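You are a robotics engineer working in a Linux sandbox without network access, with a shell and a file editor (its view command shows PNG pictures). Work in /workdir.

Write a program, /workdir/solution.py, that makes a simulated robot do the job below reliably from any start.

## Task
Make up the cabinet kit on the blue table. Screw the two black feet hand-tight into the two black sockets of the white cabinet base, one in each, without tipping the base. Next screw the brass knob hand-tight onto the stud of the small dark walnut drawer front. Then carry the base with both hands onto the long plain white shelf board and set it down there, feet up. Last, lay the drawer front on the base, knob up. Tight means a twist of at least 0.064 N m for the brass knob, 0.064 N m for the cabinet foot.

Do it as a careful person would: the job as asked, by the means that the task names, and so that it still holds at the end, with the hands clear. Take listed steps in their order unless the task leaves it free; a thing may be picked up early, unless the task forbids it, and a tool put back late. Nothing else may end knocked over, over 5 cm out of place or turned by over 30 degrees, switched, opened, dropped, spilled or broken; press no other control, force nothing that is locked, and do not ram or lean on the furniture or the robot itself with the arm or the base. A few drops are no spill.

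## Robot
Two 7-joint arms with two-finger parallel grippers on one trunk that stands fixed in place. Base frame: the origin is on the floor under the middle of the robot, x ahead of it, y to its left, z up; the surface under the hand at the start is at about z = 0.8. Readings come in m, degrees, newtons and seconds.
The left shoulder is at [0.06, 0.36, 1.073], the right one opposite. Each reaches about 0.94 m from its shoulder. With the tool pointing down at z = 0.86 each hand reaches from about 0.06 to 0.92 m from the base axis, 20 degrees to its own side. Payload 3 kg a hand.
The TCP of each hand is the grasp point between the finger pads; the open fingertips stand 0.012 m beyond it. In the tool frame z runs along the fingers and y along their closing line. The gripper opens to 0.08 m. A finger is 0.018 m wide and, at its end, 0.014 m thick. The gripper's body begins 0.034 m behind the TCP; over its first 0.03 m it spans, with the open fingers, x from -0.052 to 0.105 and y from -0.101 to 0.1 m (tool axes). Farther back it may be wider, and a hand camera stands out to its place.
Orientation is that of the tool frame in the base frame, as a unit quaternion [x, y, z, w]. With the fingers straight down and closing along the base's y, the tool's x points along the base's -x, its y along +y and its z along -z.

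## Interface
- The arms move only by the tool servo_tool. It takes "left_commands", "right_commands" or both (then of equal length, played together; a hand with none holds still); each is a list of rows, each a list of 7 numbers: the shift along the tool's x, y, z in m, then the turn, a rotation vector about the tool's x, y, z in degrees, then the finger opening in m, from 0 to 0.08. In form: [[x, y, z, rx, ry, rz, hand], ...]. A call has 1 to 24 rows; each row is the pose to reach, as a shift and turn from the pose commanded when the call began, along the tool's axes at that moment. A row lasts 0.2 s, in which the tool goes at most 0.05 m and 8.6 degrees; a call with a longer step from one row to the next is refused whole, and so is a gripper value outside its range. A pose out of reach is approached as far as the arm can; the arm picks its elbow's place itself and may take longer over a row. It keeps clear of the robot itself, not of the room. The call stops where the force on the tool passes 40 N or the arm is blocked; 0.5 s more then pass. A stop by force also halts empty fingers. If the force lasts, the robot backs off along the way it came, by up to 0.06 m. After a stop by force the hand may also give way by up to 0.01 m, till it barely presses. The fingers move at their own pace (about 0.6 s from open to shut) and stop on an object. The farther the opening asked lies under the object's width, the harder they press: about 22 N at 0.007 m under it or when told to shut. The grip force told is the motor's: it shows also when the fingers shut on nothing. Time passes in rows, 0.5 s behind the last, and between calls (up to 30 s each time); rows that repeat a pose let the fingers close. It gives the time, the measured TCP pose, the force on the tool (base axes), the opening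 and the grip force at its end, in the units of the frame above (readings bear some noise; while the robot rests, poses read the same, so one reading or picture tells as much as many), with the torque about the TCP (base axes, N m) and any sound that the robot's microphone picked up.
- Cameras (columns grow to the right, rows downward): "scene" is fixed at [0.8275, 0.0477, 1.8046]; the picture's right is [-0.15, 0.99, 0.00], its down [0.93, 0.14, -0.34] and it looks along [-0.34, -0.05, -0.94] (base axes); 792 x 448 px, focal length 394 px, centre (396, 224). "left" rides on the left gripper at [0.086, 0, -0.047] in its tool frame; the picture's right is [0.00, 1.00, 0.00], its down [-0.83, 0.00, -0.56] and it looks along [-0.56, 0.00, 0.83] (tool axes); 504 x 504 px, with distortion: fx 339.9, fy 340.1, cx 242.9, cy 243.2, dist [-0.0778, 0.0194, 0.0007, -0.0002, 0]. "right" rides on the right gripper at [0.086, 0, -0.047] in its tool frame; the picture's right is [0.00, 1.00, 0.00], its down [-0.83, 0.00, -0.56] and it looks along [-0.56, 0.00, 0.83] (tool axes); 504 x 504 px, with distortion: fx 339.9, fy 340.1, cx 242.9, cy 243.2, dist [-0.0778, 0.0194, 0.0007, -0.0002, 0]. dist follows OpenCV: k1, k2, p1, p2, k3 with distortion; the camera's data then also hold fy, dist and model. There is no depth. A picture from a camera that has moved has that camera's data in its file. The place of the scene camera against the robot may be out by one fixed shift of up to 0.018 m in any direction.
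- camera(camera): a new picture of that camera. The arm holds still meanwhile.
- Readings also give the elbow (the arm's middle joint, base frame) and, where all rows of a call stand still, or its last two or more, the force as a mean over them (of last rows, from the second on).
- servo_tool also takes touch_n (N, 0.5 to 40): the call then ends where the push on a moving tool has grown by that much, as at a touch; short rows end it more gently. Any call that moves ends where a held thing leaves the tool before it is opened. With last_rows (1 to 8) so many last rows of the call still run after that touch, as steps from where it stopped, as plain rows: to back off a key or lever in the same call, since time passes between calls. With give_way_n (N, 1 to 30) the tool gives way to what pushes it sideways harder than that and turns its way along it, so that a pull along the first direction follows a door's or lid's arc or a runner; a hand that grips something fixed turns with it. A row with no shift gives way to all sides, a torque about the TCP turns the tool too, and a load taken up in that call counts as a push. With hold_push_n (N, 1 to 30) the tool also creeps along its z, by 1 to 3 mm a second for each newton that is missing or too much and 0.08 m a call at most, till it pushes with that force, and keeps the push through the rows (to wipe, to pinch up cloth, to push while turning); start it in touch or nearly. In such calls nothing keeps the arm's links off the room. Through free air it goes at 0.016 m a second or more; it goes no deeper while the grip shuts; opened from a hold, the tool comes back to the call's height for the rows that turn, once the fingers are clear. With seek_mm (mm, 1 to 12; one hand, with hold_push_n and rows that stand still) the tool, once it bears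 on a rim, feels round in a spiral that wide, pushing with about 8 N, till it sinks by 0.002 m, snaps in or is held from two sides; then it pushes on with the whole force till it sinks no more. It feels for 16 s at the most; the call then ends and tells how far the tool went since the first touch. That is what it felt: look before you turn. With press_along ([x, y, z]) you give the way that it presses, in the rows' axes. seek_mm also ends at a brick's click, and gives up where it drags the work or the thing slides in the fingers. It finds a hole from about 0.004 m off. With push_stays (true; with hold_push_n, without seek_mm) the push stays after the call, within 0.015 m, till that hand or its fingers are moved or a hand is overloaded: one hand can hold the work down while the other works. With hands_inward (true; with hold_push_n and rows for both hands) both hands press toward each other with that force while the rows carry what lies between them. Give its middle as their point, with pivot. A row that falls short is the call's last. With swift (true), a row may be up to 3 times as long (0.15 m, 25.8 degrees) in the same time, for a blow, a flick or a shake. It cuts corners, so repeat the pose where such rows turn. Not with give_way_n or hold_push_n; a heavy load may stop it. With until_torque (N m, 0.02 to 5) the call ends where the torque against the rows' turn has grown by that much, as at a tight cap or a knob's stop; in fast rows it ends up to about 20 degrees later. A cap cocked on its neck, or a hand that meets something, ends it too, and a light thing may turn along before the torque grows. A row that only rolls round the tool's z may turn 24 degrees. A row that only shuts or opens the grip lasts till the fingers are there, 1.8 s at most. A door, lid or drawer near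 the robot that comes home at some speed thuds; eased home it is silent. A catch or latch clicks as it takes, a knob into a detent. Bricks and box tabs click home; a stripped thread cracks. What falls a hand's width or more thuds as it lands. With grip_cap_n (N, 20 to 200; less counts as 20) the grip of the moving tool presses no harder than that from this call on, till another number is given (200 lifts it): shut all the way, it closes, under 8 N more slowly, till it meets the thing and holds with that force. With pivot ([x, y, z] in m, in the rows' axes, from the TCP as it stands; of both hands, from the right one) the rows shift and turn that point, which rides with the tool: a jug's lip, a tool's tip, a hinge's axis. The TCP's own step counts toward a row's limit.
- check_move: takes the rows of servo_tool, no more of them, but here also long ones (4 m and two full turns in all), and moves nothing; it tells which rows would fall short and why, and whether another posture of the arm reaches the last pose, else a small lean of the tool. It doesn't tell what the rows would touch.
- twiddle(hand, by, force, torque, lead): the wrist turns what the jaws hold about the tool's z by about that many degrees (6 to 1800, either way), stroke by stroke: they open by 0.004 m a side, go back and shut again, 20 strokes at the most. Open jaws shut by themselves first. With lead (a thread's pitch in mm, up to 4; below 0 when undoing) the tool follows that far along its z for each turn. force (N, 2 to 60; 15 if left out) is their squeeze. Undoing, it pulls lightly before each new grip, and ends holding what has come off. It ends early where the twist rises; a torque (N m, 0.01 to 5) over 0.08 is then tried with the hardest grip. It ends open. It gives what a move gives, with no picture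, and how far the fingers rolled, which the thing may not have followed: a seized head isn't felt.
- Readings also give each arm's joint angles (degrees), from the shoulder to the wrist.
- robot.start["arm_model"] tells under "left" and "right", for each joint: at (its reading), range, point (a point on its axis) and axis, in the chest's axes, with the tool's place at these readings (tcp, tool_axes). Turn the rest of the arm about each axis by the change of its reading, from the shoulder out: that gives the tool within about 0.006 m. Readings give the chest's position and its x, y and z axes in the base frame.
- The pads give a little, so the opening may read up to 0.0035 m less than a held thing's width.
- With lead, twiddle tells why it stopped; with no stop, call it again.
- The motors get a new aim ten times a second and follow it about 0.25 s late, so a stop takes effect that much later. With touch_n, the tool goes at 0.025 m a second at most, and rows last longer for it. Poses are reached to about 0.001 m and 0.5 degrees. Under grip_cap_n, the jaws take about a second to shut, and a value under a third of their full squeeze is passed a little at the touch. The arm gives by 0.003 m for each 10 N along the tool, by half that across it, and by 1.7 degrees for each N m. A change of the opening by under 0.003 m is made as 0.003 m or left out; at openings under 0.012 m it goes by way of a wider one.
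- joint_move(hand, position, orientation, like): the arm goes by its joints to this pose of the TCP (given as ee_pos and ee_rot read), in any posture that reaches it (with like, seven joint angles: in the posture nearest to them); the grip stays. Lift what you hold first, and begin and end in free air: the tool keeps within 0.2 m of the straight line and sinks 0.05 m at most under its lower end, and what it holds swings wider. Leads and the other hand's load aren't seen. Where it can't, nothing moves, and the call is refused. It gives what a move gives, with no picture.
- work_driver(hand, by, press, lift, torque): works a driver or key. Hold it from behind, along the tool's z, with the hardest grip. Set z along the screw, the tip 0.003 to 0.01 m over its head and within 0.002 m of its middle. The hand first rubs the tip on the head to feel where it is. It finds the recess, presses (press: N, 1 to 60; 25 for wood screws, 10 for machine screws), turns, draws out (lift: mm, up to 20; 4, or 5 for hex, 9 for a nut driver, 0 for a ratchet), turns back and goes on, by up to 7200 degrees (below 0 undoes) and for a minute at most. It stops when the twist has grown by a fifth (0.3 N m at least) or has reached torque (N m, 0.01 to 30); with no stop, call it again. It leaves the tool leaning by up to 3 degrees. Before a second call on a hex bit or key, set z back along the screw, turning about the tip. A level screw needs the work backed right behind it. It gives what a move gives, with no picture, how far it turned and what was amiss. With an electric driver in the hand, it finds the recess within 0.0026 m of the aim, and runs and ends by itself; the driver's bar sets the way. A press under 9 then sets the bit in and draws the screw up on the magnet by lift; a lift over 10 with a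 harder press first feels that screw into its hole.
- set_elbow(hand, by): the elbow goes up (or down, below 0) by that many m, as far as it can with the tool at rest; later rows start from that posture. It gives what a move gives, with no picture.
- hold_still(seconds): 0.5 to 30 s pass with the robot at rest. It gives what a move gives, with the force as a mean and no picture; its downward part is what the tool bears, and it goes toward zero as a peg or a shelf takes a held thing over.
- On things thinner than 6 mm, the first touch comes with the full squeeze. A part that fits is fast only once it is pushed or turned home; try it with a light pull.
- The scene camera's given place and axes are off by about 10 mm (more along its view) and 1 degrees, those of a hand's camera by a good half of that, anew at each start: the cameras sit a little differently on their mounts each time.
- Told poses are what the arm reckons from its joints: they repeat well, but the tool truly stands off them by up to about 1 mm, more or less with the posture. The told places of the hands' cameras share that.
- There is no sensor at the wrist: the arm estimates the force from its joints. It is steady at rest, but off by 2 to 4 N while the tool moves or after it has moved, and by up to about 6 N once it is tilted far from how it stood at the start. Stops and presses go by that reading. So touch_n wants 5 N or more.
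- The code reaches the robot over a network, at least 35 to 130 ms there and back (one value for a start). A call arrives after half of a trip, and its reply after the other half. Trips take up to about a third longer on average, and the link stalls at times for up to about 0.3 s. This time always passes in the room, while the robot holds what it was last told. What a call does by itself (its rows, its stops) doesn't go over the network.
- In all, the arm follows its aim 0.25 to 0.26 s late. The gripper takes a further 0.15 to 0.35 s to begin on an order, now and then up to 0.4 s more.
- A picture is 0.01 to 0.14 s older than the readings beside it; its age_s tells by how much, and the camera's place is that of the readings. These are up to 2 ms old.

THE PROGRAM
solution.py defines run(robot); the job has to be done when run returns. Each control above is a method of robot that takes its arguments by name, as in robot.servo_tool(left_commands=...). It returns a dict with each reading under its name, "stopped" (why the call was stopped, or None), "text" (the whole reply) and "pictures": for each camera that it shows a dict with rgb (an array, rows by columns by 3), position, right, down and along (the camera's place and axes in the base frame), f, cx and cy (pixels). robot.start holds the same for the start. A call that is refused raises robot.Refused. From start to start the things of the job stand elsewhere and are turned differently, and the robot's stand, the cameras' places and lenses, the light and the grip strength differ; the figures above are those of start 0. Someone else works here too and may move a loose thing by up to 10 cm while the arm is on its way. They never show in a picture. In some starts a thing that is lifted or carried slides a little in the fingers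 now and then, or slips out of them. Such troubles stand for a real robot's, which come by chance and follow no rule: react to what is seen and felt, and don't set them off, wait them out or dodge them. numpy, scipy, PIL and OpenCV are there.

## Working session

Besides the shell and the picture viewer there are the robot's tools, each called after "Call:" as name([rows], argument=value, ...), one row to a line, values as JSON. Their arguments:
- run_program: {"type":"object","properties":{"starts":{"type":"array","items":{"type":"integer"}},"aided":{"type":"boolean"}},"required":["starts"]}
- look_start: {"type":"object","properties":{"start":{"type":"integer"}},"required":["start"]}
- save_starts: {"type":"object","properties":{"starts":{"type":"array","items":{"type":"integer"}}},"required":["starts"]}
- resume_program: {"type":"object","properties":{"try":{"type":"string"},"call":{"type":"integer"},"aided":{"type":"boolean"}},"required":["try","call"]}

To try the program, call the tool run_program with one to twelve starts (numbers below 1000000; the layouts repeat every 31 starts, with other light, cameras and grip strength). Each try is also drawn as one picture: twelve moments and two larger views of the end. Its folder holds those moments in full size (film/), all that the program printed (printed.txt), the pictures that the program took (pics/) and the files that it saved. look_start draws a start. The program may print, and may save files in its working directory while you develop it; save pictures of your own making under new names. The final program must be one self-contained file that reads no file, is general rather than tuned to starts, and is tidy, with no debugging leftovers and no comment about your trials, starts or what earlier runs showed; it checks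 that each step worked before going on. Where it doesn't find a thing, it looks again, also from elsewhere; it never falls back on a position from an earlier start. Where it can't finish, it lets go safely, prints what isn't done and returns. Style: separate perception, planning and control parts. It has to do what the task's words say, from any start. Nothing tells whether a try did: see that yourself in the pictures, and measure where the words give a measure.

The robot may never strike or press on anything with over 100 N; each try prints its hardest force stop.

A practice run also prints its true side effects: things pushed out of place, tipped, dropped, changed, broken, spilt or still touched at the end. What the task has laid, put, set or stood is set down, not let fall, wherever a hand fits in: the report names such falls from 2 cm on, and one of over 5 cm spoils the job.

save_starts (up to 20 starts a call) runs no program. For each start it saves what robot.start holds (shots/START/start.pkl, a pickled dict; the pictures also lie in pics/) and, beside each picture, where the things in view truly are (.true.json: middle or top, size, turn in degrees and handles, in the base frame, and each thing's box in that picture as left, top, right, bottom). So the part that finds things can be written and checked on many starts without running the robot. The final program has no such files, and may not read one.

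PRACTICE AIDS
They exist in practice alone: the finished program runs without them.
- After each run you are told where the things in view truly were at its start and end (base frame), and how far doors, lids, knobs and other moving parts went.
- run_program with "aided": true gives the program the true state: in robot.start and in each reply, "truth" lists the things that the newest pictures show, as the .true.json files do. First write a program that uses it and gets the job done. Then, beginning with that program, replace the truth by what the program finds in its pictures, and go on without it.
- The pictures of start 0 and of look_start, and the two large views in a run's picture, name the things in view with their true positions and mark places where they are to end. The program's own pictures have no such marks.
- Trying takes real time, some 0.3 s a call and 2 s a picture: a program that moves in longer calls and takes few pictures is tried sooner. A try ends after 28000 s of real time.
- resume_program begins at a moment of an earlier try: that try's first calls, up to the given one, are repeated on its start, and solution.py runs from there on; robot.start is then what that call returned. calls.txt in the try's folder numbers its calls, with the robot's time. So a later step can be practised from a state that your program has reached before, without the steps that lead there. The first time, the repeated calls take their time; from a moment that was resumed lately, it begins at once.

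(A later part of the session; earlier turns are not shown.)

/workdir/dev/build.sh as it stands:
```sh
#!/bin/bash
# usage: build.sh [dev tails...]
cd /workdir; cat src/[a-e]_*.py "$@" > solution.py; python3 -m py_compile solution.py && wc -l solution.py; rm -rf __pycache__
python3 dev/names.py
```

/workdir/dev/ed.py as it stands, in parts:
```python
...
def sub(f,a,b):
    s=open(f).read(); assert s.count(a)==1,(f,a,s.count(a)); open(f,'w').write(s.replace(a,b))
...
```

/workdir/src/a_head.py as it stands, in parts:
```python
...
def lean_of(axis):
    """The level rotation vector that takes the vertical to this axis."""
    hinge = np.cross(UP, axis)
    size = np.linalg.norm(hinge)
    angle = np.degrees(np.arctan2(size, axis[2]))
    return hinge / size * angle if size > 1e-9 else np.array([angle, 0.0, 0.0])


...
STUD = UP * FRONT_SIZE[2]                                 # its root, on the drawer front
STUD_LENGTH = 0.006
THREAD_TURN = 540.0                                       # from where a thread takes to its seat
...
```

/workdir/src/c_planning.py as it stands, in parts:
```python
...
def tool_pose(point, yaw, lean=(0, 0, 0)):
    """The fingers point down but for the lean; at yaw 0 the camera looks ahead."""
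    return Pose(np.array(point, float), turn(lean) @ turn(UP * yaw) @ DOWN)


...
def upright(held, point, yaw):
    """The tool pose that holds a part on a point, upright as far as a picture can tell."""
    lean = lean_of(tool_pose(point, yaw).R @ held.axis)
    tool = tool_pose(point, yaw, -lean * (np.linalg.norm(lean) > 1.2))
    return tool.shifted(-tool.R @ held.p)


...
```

```bash
cd /workdir && cat src/d_control.py src/e_job.py
```

```text
# =============================================================================
# Control
# =============================================================================

class Arms:
    """The robot's controls, spoken to in poses of the base frame."""

    ROWS, ROW_SHIFT, ROW_TURN = 24, 0.042, 7.4
    SAFE_Z = 0.97       # a tool at this height passes over everything on the table
    TOUCH, GUARD, DRAG_PUSH, SQUEEZE = 6, 10, 10, 24

    def __init__(self, robot):
        self.robot = robot
        self.readings = dict(robot.start)
        self.opening = {hand: OPEN for hand in HANDS}
        self.cameras = {hand: Camera() for hand in HANDS}

    # --- Readings ------------------------------------------------------------

    def tool(self, hand):
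        rotation = Rotation.from_quat(self.readings[f"{hand}_ee_rot"]).as_matrix()
        return Pose(np.array(self.readings[f"{hand}_ee_pos"]), rotation)

    def width(self, hand):
        return self.readings[f"{hand}_gripper_width"]

    def twist(self, hand):
        return self.readings[f"{hand}_wrist_torque"][2]

    def roll(self, hand):
        """How far the last joint stands anticlockwise from the middle of its range."""
        middle = np.mean(self.robot.start["arm_model"][hand]["range"][6])
        return SIDE[hand] * (self.readings[f"{hand}_joint angles"][6] - middle)

    def span(self):
        return np.linalg.norm(self.tool("left").p - self.tool("right").p)

    def holds(self, hand, part):
        return self.opening[hand] == 0 and abs(self.width(hand) - part.width + 0.002) < 0.005

    def look(self, hand):
        picture = self.robot.camera(camera=hand)["pictures"][hand]
        return View(picture, self.cameras[hand], self.tool(hand), self.width(hand))

    # --- Moves through free air ----------------------------------------------

    def servo(self, rows, **options):
        """Play rows of (shift, turn) in each hand's axes; returns whether a touch ended them."""
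        commands = {f"{hand}_commands": [[*map(float, row), self.opening[hand]] for row in own]
                    for hand, own in rows.items()}
        try:
            self.readings.update(self.robot.servo_tool(**commands, **options))
        except self.robot.Refused as refusal:
            raise Setback(f"a move was refused: {refusal}") from refusal
        stopped = self.readings["stopped"]
        if stopped and ("touch_n" not in options or "left the tool" in stopped):
            raise Setback(stopped)
        return bool(stopped)

    def grip(self, hand, opening):
        self.opening[hand] = float(opening)
        self.servo({hand: np.zeros((1, 6))})

    def path(self, hand, goals, step):
        """Poses a row apart, in straight lines through the goals and within the wrist's range."""
        roll = self.roll(hand)
        states = [state_of(hand, self.tool(hand), roll)]
        for goal in goals:
            roll = states[-1][3] - middle_yaw(hand, states[-1][:3])
            states += [*states_between(states[-1], state_of(hand, goal, np.clip(roll, -25, 25)),
                                       step, self.ROW_TURN)]
        return [pose_of(state) for state in states[1:]]

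    def follow(self, goals, step, **options):
        """Take each hand through its goals; returns whether a touch ended that."""
        paths = {hand: self.path(hand, own, step) for hand, own in goals.items()}
        length = max(map(len, paths.values()))
        paths = {hand: path + path[-1:] * (length - len(path)) for hand, path in paths.items()}
        for first in range(0, length, self.ROWS):
            rows = {hand: [difference(self.tool(hand).inverse() @ pose, ORIGIN)
                           for pose in path[first:first + self.ROWS]] for hand, path in paths.items()}
            if self.servo(rows, **options):
                return True
        return False

    def is_at(self, hand, goal):
        miss = difference(self.tool(hand), goal)
        return np.linalg.norm(miss[:3]) < 0.004 and np.linalg.norm(miss[3:]) < 2.5

    def move_all(self, goals, step=ROW_SHIFT, **options):
        """Like follow, but the hands have to arrive."""
        for _ in range(2):
            if self.follow(goals, step, **options):
                raise Setback("a hand met something on its way")
            if all(self.is_at(hand, own[-1]) for hand, own in goals.items()):
                return
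            goals = {hand: own[-1:] for hand, own in goals.items()}
        raise Setback("a hand fell short of its goal")

    def move(self, hand, *goals, step=ROW_SHIFT):
        self.move_all({hand: goals}, step)

    def travel(self, goals):
        """Take empty hands to their goals by way of the free air above the table."""
        routes = {}
        for hand, goal in goals.items():
            ends = [pose.at(max(pose.p[2], self.SAFE_Z)) for pose in (self.tool(hand), goal)]
            routes[hand] = [*ends, goal]
        self.move_all(routes)

    # --- Moves in touch ------------------------------------------------------

    def approach(self, goals):
        """Go slowly to goals that lie close to things, and stop at any touch."""
        self.move_all({hand: [goal] for hand, goal in goals.items()}, 0.005, touch_n=self.GUARD)

    def touch_down(self, hand, z):
        """Sink till something is met, which should be at tool height z; returns how much higher."""
        if not self.follow({hand: [self.tool(hand).at(z - 0.008)]}, 0.002, touch_n=self.TOUCH):
            raise Setback(f"the {hand} hand met nothing under it")
        return self.tool(hand).p[2] - z

    def screw(self, hand, held, angle, push):
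        """Turn a held part clockwise about its own axis, pressing along it."""
        calls = int(angle / (self.ROWS * self.ROW_TURN)) + 1
        count = max(int(angle / calls / self.ROW_TURN) + 1, 3)
        rows = [difference(ORIGIN.turned(-held.axis * step, held.p), ORIGIN)
                for step in np.linspace(0, angle / calls, count + 1)[1:]]
        for _ in range(calls):
            self.servo({hand: rows}, hold_push_n=push, press_along=(-held.axis).tolist())

    def drag(self, hand, shift):
        """Press down on what the fingertips touch and slide it over the table."""
        press = dict(hold_push_n=self.DRAG_PUSH, press_along=(-UP @ self.tool(hand).R).tolist())
        self.servo({hand: np.zeros((3, 6))}, **press)
        self.follow({hand: [self.tool(hand).shifted(shift)]}, 0.008, **press)

    def bear(self, before, after, count):
        """Press the hands toward each other while they go as one from some poses to others."""
        places = {hand: self.tool(hand).p for hand in HANDS}
        middle = np.mean(list(places.values()), axis=0)
        shift = np.mean([tool.p for tool in after.values()], axis=0) - middle
        shares, rows = np.linspace(0, 1, count + 1)[1:, None], {}
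        for hand, tool in before.items():
            spin = difference(after[hand], tool)[3:]
            shift[2] = after[hand].p[2] - Pose(places[hand]).turned(spin, middle).p[2]
            rows[hand] = shares * np.hstack([shift @ tool.R, spin @ tool.R])
        pivot = (middle - places["right"]) @ before["right"].R
        self.servo(rows, hold_push_n=self.SQUEEZE, hands_inward=True, pivot=pivot.tolist())


# =============================================================================
# The job
# =============================================================================

MAX_ROUNDS = 30
HOVER = 0.013           # of a part over its seat, while both are looked at
SEARCH = [(0, 0), (2, 0), (-2, 0), (0, 2), (0, -2), (2, 2), (-2, -2), (2, -2), (-2, 2), (4, 0), (-4, 0)]


@dataclass
class Load:
    """What a hand holds by a part's head: the part itself, or the board that it is screwed to."""
    hand: str
    part: Part
    shape: list
    home: Pose          # where the scene has it
    grasp: Pose         # where the tool took it
    held: Pose = None   # in the tool frame
    hanging: bool = False


def required(plan, purpose):
    if plan is None:
        raise Setback(f"there is no way to {purpose}")
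    return plan


class Job:
    def __init__(self, robot):
        self.arms, self.scene = Arms(robot), Scene()
        self.load = None
        self.doubtful = []      # the (board, seat) pairs whose part may have worked loose

    def steps_left(self):
        """What is still to do, in the task's order, as (words, action) pairs."""
        scene, steps = self.scene, []
        for board in (BASE, FRONT):
            words = f"a {board.part.name} of the {board.name}"
            steps += [(f"screw in {words}", partial(self.fit_part, board))] * len(scene.free_seats(board))
            steps += [(f"tighten {words}", partial(self.retighten, *doubt))
                      for doubt in self.doubtful if doubt[0] is board and scene.poses[board].tilt < 1]
        if not scene.lies_on(BASE, SHELF):
            steps.append(("carry the base onto the shelf", self.carry_base))
        if not scene.lies_on(FRONT, BASE):
            steps.append(("lay the drawer front on the base", self.lay_front))
        return steps

    # --- Looking -------------------------------------------------------------

    def survey(self):
        """Find the whole kit with both hand cameras; look from more sides if a thing is missing."""
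        arms, views = self.arms, []
        for tour in (SURVEY, SECOND_SURVEY):
            for station in tour:
                arms.opening = {hand: OPEN if arms.cameras[hand].placed else PADS_IN_VIEW for hand in HANDS}
                arms.travel(station)
                views += [arms.look(hand) for hand in HANDS]
            missing = read_scene(views, self.scene)
            if not missing:
                return
        raise Setback("not found: " + ", ".join(thing.name for thing in missing))

    def follow_board(self, board, guesses):
        """Measure anew the board whose part is in the hand; returns its clockwise turn."""
        load, before = self.load, self.scene.poses[board]
        view = self.arms.look(load.hand)
        view = view.without([(load.shape, view.tool @ load.held)])
        self.scene.poses[board] = find_again([view], board.name, self.scene.shape(board), guesses)
        return wrap(before.yaw - self.scene.poses[board].yaw)

    # --- Handling with one hand ----------------------------------------------

    def take(self, hand, part, shape, pose, grasp):
        """Grip a thing by a part's head, after a close look at it."""
        arms = self.arms
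        arms.opening[hand] = part.opening
        arms.travel({**PARKED, hand: grasp.shifted(-APPROACH * grasp.axis)})
        play = UPRIGHT if shape is part.shape and pose.tilt < 1 else LEVEL
        seen = find_again([arms.look(hand)], part.name, shape, [pose], play)
        grasp = seen @ pose.inverse() @ grasp
        arms.approach({hand: grasp})
        self.load = Load(hand, part, shape, pose, grasp)
        self.close_fingers(grasp, seen)

    def take_fitted(self, board, seat):
        part, pose = board.part, self.scene.seat(board, seat)
        self.take(part.hand, part, part.shape, pose, head_grasps(part.hand, part, pose)[0])

    def close_fingers(self, grasp, pose):
        arms, load = self.arms, self.load
        arms.grip(load.hand, 0)
        if not arms.holds(load.hand, load.part):
            raise Setback(f"the fingers missed the {load.part.name}")
        load.held = Pose(arms.tool(load.hand).p, grasp.R).inverse() @ pose

    def bring(self, goal, facing=0.0):
        """Carry the load low over the table till the tool is over the goal."""
        load = self.load
        route = plan_route(self.scene.relief(load.home), load.hand, self.arms.tool(load.hand), goal,
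                           load_of(load.shape, load.held, load.part.width), facing)
        load.hanging = True
        self.arms.move(load.hand, *route, step=0.02)

    def set_down(self, goal, facing=0.0):
        self.bring(goal, facing)
        if self.arms.touch_down(self.load.hand, goal.p[2]) > 0.011:
            raise Setback("something is in the way of setting it down")
        self.release()

    def release(self):
        load, self.load = self.load, None
        self.arms.grip(load.hand, load.part.opening)
        tool = self.arms.tool(load.hand)
        self.arms.move(load.hand, tool.shifted(-APPROACH * tool.axis), step=0.02)

    def let_go(self):
        """Put what still hangs in a hand back where it was, and open the hand."""
        load = self.load
        if load and load.hanging and self.arms.width(load.hand) > 0.01:
            with suppress(Setback):
                self.bring(load.grasp)
            with suppress(Setback):
                self.arms.touch_down(load.hand, load.grasp.p[2])
        if load:
            with suppress(Setback):
                self.release()

    # --- Screwing ------------------------------------------------------------

    def fit_part(self, board):
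        """Screw one loose part home, or first put the board or the part within the hand's reach."""
        scene, part = self.scene, board.part
        seat, pose, on_seat = plan_pairing(scene, board)
        if not on_seat and not is_workable(scene, board):
            return self.arrange(board)
        grasp = plan_grasp(scene, part, pose)
        if grasp is None:
            return self.stand_up(part, pose)
        self.take(part.hand, part, part.shape, pose, grasp)
        if not (on_seat and self.is_attached(board, seat)):
            self.mate(board, seat)
            self.wind(board, seat, THREAD_TURN - 70, 5)
            self.wind(board, seat, 64, part.seat_push)
        self.tighten(board, seat)
        scene.fitted[board].append(seat)
        return self.release()

    def stand_up(self, part, pose):
        hand, grasp, release = required(plan_standing_up(self.scene, part, pose), f"take the {part.name}")
        self.take(hand, part, part.shape, pose, grasp)
        self.set_down(release)

    def sight_seat(self, board, seat, yaw):
        """Hold the part upright beside its seat and measure both in one picture; returns the seat."""
        arms, load, part = self.arms, self.load, board.part
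        beside = self.scene.seat(board, seat).p + part.stand_off * direction(yaw) + UP * HOVER
        self.bring(upright(load.held, beside, yaw))
        for _ in range(4):
            arms.move(load.hand, upright(load.held, beside, yaw), step=0.01)
            view, assumed = arms.look(load.hand), load.held
            load.held = find_held(view, part, assumed)
            if np.linalg.norm(load.held.p - assumed.p) < 0.003:
                return find_seat(view.without([(part.shape, view.tool @ load.held)]), self.scene, board, seat)
        raise Setback(f"the {part.name} keeps sliding in the fingers")

    def mate(self, board, seat):
        """Set the held part on its seat so that the thread takes it; it then stands a thread higher."""
        arms, load, part = self.arms, self.load, board.part
        yaw = middle_yaw(load.hand, self.scene.seat(board, seat).p) + ROLL_HIGH - 5
        for offset in SEARCH:
            target = self.sight_seat(board, seat, yaw) + turn(UP * yaw)[:, :2] @ offset / 1000
            goal = upright(load.held, target, yaw)
            arms.move(load.hand, goal.shifted(UP * HOVER), step=0.01)
            height = arms.touch_down(load.hand, goal.p[2])
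            load.hanging = False
            if abs(height - part.travel) < 0.0012 or self.is_attached(board, seat):
                load.held = goal.inverse() @ Pose(part.head_of(goal @ load.held) - UP * part.head)
                return
        raise Setback(f"the thread does not take the {part.name}")

    def is_attached(self, board, seat):
        """Whether the seat comes along when the part that stands on it is nudged sideways."""
        load, pose = self.load, self.scene.poses[board]
        nudge = 0.012 * direction(heading(SHOULDERS[load.hand] - pose.p))
        tool = self.arms.tool(load.hand).shifted(nudge)
        self.arms.move(load.hand, tool, step=0.003)
        self.follow_board(board, [pose, pose.shifted(nudge)])
        return apart(self.scene.seat(board, seat).p, tool.apply(load.held.p)) < 0.0045

    def wind(self, board, seat, angle, push):
        """Turn the held part clockwise, with a new grip whenever the wrist is at its end."""
        arms, load = self.arms, self.load
        while angle > 0:
            tool = arms.tool(load.hand)
            if roll_of(load.hand, tool) - ROLL_LOW < min(angle, 30):
                pose = level_pose(tool.apply(load.held.p), self.scene.seat(board, seat).p[2] + 0.001)
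                grasp = head_grasps(load.hand, load.part, pose)[0]
                arms.grip(load.hand, load.part.opening)
                arms.move(load.hand, tool.shifted(UP * 0.007), grasp.shifted(UP * 0.004), grasp)
                self.close_fingers(grasp, pose)
            stroke = min(angle, roll_of(load.hand, arms.tool(load.hand)) - ROLL_LOW)
            arms.screw(load.hand, load.held, stroke, push)
            angle -= stroke

    def tighten(self, board, seat):
        """Turn on in small steps till the twist takes the board along, or the arm feels it."""
        self.follow_board(board, turned_with(self.scene, board, seat, -21, 21))
        for angle in [7] * 8 + [14] * 40:
            self.wind(board, seat, angle, board.part.seat_push)
            turned = self.follow_board(board, turned_with(self.scene, board, seat, 0, angle))
            if turned > 2.5 or self.arms.twist(self.load.hand) > 0.55:
                return
        if not self.is_attached(board, seat):
            raise Setback(f"the {board.part.name} does not get tight")

    def retighten(self, board, seat):
        self.take_fitted(board, seat)
        self.tighten(board, seat)
        self.doubtful.remove((board, seat))
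        self.release()

    # --- Moving the boards ---------------------------------------------------

    def arrange(self, board):
        """Slide a board over the table to where it can be worked on."""
        scene, options = self.scene, []
        cost, shift = plan_drag(scene, board)
        press = plan_press(scene, board, shift)
        if press and shift.any():
            options.append((cost, partial(self.drag, board, *press, shift)))
        for seat in scene.fitted[BASE] if board is BASE else []:
            cost, poses = plan_swing(scene, seat)
            options.append((cost, partial(self.swing, seat, poses)))
        required(cheapest(options), f"slide the {board.name} within reach")()

    def drag(self, board, hand, press, shift):
        arms = self.arms
        arms.opening[hand] = 0.0
        arms.travel({**PARKED, hand: press.shifted(UP * APPROACH)})
        find_again([arms.look(hand)], board.name, self.scene.shape(board), [self.scene.poses[board]])
        arms.approach({hand: press.shifted(UP * 0.01)})
        if arms.touch_down(hand, press.p[2]) > 0.005:
            raise Setback(f"something lies on the {board.name}")
        arms.drag(hand, shift)

    def swing(self, seat, poses):
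        self.take_fitted(BASE, seat)
        hold = self.scene.poses[BASE].inverse() @ self.load.grasp
        self.doubtful.append((BASE, seat))
        self.arms.move(FOOT.hand, *[pose @ hold for pose in poses])
        self.scene.poses[BASE] = poses[-1]
        self.tighten(BASE, seat)
        self.doubtful.remove((BASE, seat))
        self.release()

    def carry_base(self):
        """Clamp two opposite corners of the base between the hands and carry it onto the shelf."""
        arms, scene = self.arms, self.scene
        if not is_workable(scene, BASE):
            return self.arrange(BASE)
        diagonal, place = plan_carry(scene)
        arms.opening = {hand: OPEN for hand in HANDS}
        arms.travel(corner_grips(scene.poses[BASE].shifted(UP * 0.115), diagonal))
        views = [arms.look(hand) for hand in HANDS]
        base = scene.poses[BASE] = find_again(views, BASE.name, scene.shape(BASE), [scene.poses[BASE]])
        arms.approach(corner_grips(base.shifted(UP * 0.1), diagonal))
        arms.approach(corner_grips(base, diagonal))
        grips = [corner_grips(pose, diagonal, 0) for pose in plan_flight(scene, place)]
        arms.follow({hand: [tool] for hand, tool in corner_grips(base, diagonal, 0.003).items()}, 0.003)
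        self.doubtful = [(BASE, seat) for seat in scene.fitted[BASE]]
        try:
            for before, after in zip(grips[:1] + grips, grips):
                arms.bear(before, after, 8 if before is after else 4)
                if abs(arms.span() - CORNER_SPAN) > 0.009:
                    raise Setback("the base is not between the hands")
            self.doubtful = []
        finally:
            self.spread_hands()

    def spread_hands(self):
        way = (CORNER_SPAN - self.arms.span()) / 2 + 0.02
        tools = {hand: self.arms.tool(hand) for hand in HANDS}
        self.arms.follow({hand: [tool.shifted(way * tool.R[:, 0])] for hand, tool in tools.items()}, 0.004)

    def lay_front(self):
        scene = self.scene
        hand, grasp, release = required(plan_laying(scene), "take the drawer front to the base")
        self.take(hand, KNOB, scene.shape(FRONT), scene.poses[FRONT], grasp)
        self.set_down(release, facing=scene.poses[BASE].yaw + 90)


def run(robot):
    """Look at the table, do the next step that is due, and so on till none is left."""
    job = Job(robot)
    for _ in range(MAX_ROUNDS):
        try:
            job.survey()
            if not job.steps_left():
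                break
            words, action = job.steps_left()[0]
            print(f"Next: {words}.")
            action()
        except Setback as setback:
            print(f"Setback: {setback}")
            job.let_go()
    with suppress(Setback):
        job.arms.travel(PARKED)
    left = [words for words, _ in job.steps_left()]
    print("Not done: " + "; ".join(left) + "." if left else "The job is done.")
```

```bash
cd /workdir && cat dev/log.py dev/st.py dev/ed.py dev/short.py; ls runs
```

```text
import pickle, time as _time
np.set_printoptions(precision=4, suppress=True, linewidth=200)
SHOTS, LOG, TRUTH, SEEN = [], [], {}, []
def L(*a): LOG.append(' '.join(str(x) for x in a))
def mm(v): return (np.asarray(v) * 1000).round(1)
def _note(r):
    if r.get('truth'):
        names = {t['name'] for t in r['truth']}
        for n in names:
            new = [t for t in r['truth'] if t['name'] == n]
            key = lambda t: (t.get('centre'), t.get('yaw'), t.get('tilt'))
            for t in new:
                if n.split()[-1] in ('base', 'front', 'foot', 'knob', 'shelf') and 'goal' not in n and key(t) not in SEEN:
                    L('      truth', n.split()[-1], *key(t)); SEEN.append(key(t))
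            TRUTH[n] = new
def true(name): return [t for n, ts in TRUTH.items() if name in n and 'goal' not in n for t in ts]
def _look(self, hand):
    r = self.robot.camera(camera=hand); _note(r); N[0] += 1
    picture = r["pictures"][hand]
    SHOTS.append({**{k: v for k, v in self.readings.items() if k.startswith(hand) or k == 'time'}, 'truth': r.get('truth', []),
                  'pictures': {hand: {**picture, 'rgb': cv2.imencode('.png', np.asarray(picture['rgb']))[1]}}})
    L(f'  [{N[0]}] shot', len(SHOTS) - 1, hand)
    return View(picture, self.cameras[hand], self.tool(hand), self.width(hand))
Arms.look = _look
N = [0]
_servo = Arms.servo
def servo(self, rows, **o):
    try: return _servo(self, rows, **o)
    finally:
        r = self.readings; _note(r); N[0] += 1
        L(f'  [{N[0]}] t', r['time'], len(list(rows.values())[0]), {k: v for k, v in o.items() if k in ('touch_n', 'hold_push_n')} or '', *[f"{h[0]} {r[h+'_ee_pos']} roll {roll_of(h, self.tool(h)):.0f}/{self.roll(h):.0f} lean {180-self.tool(h).tilt:.1f} F {r[h+'_ft_force']} Tz {self.twist(h)} w {self.width(h)}" for h in rows], f'span {self.span():.4f}' if o.get('hands_inward') else '', ('TOUCH' if 'as was asked' in (r['stopped'] or '') else (r['stopped'] or '')[:200]))
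Arms.servo = servo
_fa = find_again
def find_again(views, name, shape, guesses, play=LEVEL):
    try: pose = _fa(views, name, shape, guesses, play)
    except Setback:
        pose, score = max((fit(views, shape, guess, play) for guess in guesses), key=lambda found: found[1])
        L('    AGAIN FAILED', name, round(score, 2), mm(pose.p - guesses[0].p)); raise
    q, score = fit(views, shape, pose, play, FINE)
    ts = true(name if name != 'socket' else 'base')
    if name == 'knob' and shape is not KNOB.shape: ts = true('drawer')
    t = min(ts, key=lambda t: apart(t['centre'], pose.p)) if ts and play is not FREE else None
    L('    again', name.split()[-1], round(score, 2), 'dz', mm(q.p - guesses[0].p)[2], *(('err', mm(pose.p - t['centre'])[:2], round(wrap(pose.yaw - t['yaw'], 180), 1) if play is LEVEL else '') if t else ()))
    return pose
_fb = Job.follow_board
def follow_board(self, board, guesses):
    a = _fb(self, board, guesses); L('    turned', round(a, 1), 'Tz', self.arms.twist(self.load.hand)); return a
Job.follow_board = follow_board
_fh = find_held
def find_held(view, part, assumed):
    h = _fh(view, part, assumed); p = view.tool @ h
    ts = true(part.name); t = min(ts, key=lambda t: apart(t['centre'], p.p)) if ts else None
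    L('    held', mm(h.p - assumed.p), 'tilt', round(p.tilt, 1), *(('err', mm(p.p - [*t['centre'][:2], t['foot_top_z'][0]]), t.get('tilt')) if t else ()))
    return h
_fs = find_seat
def find_seat(view, scene, board, seat):
    p = _fs(view, scene, board, seat); ts = true(board.name)
    if ts:
        b = level_pose(ts[0]['centre'], 0.8, ts[0]['yaw']); q = min((b.apply(s) for s in board.seats), key=lambda q: apart(q, p))
        L('    seat err', mm(p - q), 'by board', mm(scene.seat(board, seat).p - q))
    else: L('    seat-board', mm(p - scene.seat(board, seat).p))
    return p
_td = Arms.touch_down
def touch_down(self, hand, z):
    h = _td(self, hand, z); L('    touch', mm(h)); return h
Arms.touch_down = touch_down
_rs = read_scene
def read_scene(views, scene):
    t = _time.process_time(); m = _rs(views, scene)
    L('  scene', [x.name for x in m], round(_time.process_time() - t, 1), 's', *[f"| {b.name} {p.p} {p.yaw:.1f} tilt {p.tilt:.1f}" for b, p in scene.poses.items()], *[f"| {k.name} {p.p} tilt {p.tilt:.0f} like {likeness(views, k, p):.2f}" for k, ps in scene.loose.items() for p in ps])
    return m
def _wrap(name):
    f = getattr(Job, name)
    def g(self, *a, **k):
        L(name, *[getattr(x, 'name', x) for x in a if isinstance(x, (Board, Part, str, int, float))])
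        try: r = f(self, *a, **k)
        except Setback as e: L('SETBACK in', name, e); raise
        if name == 'is_attached': L('    ->', r)
        if name == 'tighten' and true(a[0].name): L('    rel', [round((true(a[0].name)[0]['yaw'] - t['yaw']) % 360) for t in true(a[0].part.name)])
        return r
    setattr(Job, name, g)
for _n in 'survey take bring set_down release let_go fit_part stand_up mate is_attached wind tighten retighten arrange drag swing carry_base lay_front'.split(): _wrap(_n)
_run = run
def print(*a):
    import builtins
    L('PRINT', *a)
    if not str(a[0]).startswith('Next'): builtins.print(*[str(x)[:120] for x in a])
def run(robot):
    try: _run(robot)
    finally:
        pickle.dump(SHOTS, open('shots.pkl', 'wb')); open('log.txt', 'w').write('\n'.join(LOG) + '\n')
"""one-paragraph statistics of runs"""
import sys,re,glob,ast
for f in sorted(sum((glob.glob(f'/workdir/runs/{a}*/log.txt') for a in sys.argv[1:]),[])):
    L=open(f).read().split('\n'); o=[]; sc={}; n=0; tilt=0; stage=''; like=[]
    for l in L:
        m=re.match(r'  \[(\d+)\]',l)
        if m: n=int(m[1])
        if l.startswith('PRINT Next'): stage=l.split()[2]
        if m:=re.match(r'    again (\S+) ([\d.]+)',l): sc[m[1]]=min(sc.get(m[1],1),float(m[2]))
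        elif m:=re.match(r'    held \[(.*?)\] tilt ([\d.]+)',l):
            v=[float(x) for x in m[1].split()]
            if max(map(abs,v))>2.5 or float(m[2])>1.2: o.append(f'held{v}/{m[2]}'.replace(' ',''))
        elif m:=re.match(r'    touch (\S+)',l): o.append('t'+m[1])
        elif m:=re.match(r'    turned (\S+) Tz (\S+)',l): o.append(f'{float(m[1]):.0f}'+('!' if float(m[2])>0.55 else ''))
        elif m:=re.match(r'      truth base .*\] \S+ (\d+)',l): tilt=max(tilt,int(m[1])) if stage=='screw' else tilt
        elif l.startswith(('PRINT Setback','    AGAIN','PRINT Not')): o.append(f'<{n} {l.strip().replace("PRINT ","")[:95]}>')
        elif l.startswith(('swing','drag','stand_up','retighten','carry_base','lay_front','is_attached','    ->')): o.append(l.split()[-1] if '->' in l else l.split()[0].upper()[:5])
        elif l.startswith('  scene'):
            like+=map(float,re.findall(r'like ([\d.]+)',l))
            if not l.startswith('  scene []'): o.append(f'<{n} missing {l.split("]")[0][9:]}>')
    print(f.split('/')[-2],' '.join(o),'| min',*[f'{k} {v}' for k,v in sc.items() if v<0.75],'like',min(like,default=0),'tilt' if tilt else '',tilt or '')
A='/workdir/src/a_head.py';B='/workdir/src/b_perception.py';C='/workdir/src/c_planning.py';D='/workdir/src/d_control.py';E='/workdir/src/e_job.py';LOGF='/workdir/dev/log.py'
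def sub(f,a,b):
    s=open(f).read(); assert s.count(a)==1,(f,a,s.count(a)); open(f,'w').write(s.replace(a,b))
def block(f,start,end,new):
    s=open(f).read(); i=s.index(start); j=s.index(end,i) if end else len(s); open(f,'w').write(s[:i]+new+s[j:])
MAX_ROUNDS = 12
003_start0
004_start0
005_start0
006_start0
007_start0
008_start0
009_start1
010_start1
011_start1
012_start0
013_start1
014_start1
015_start1
016_start1
017_start12
017_start2
017_start3
017_start7
018_start12
018_start2
018_start3
019_start0
019_start2
020_start0
020_start2
021_start0
021_start2
021_start30
021_start5
```

```bash
cd /workdir/dev && python3 - <<'E'
from ed import *
sub(A,"STUD_LENGTH = 0.006","STUD_LENGTH = 0.007")
sub(C,'''    lean = lean_of(tool_pose(point, yaw).R @ held.axis)
    tool = tool_pose(point, yaw, -lean * (np.linalg.norm(lean) > 1.2))
''','''    lean = lean_of(tool_pose(point, yaw).R @ held.axis)
    noticeable = np.radians(np.linalg.norm(lean)) * held.p[2] > 0.0013
    tool = tool_pose(point, yaw, -lean * noticeable)
''')
E
./build.sh dev/log.py dev/short.py
```

```text
1790 solution.py
undefined set() unused {'__matmul__', '__post_init__', '__init__'} long []
```

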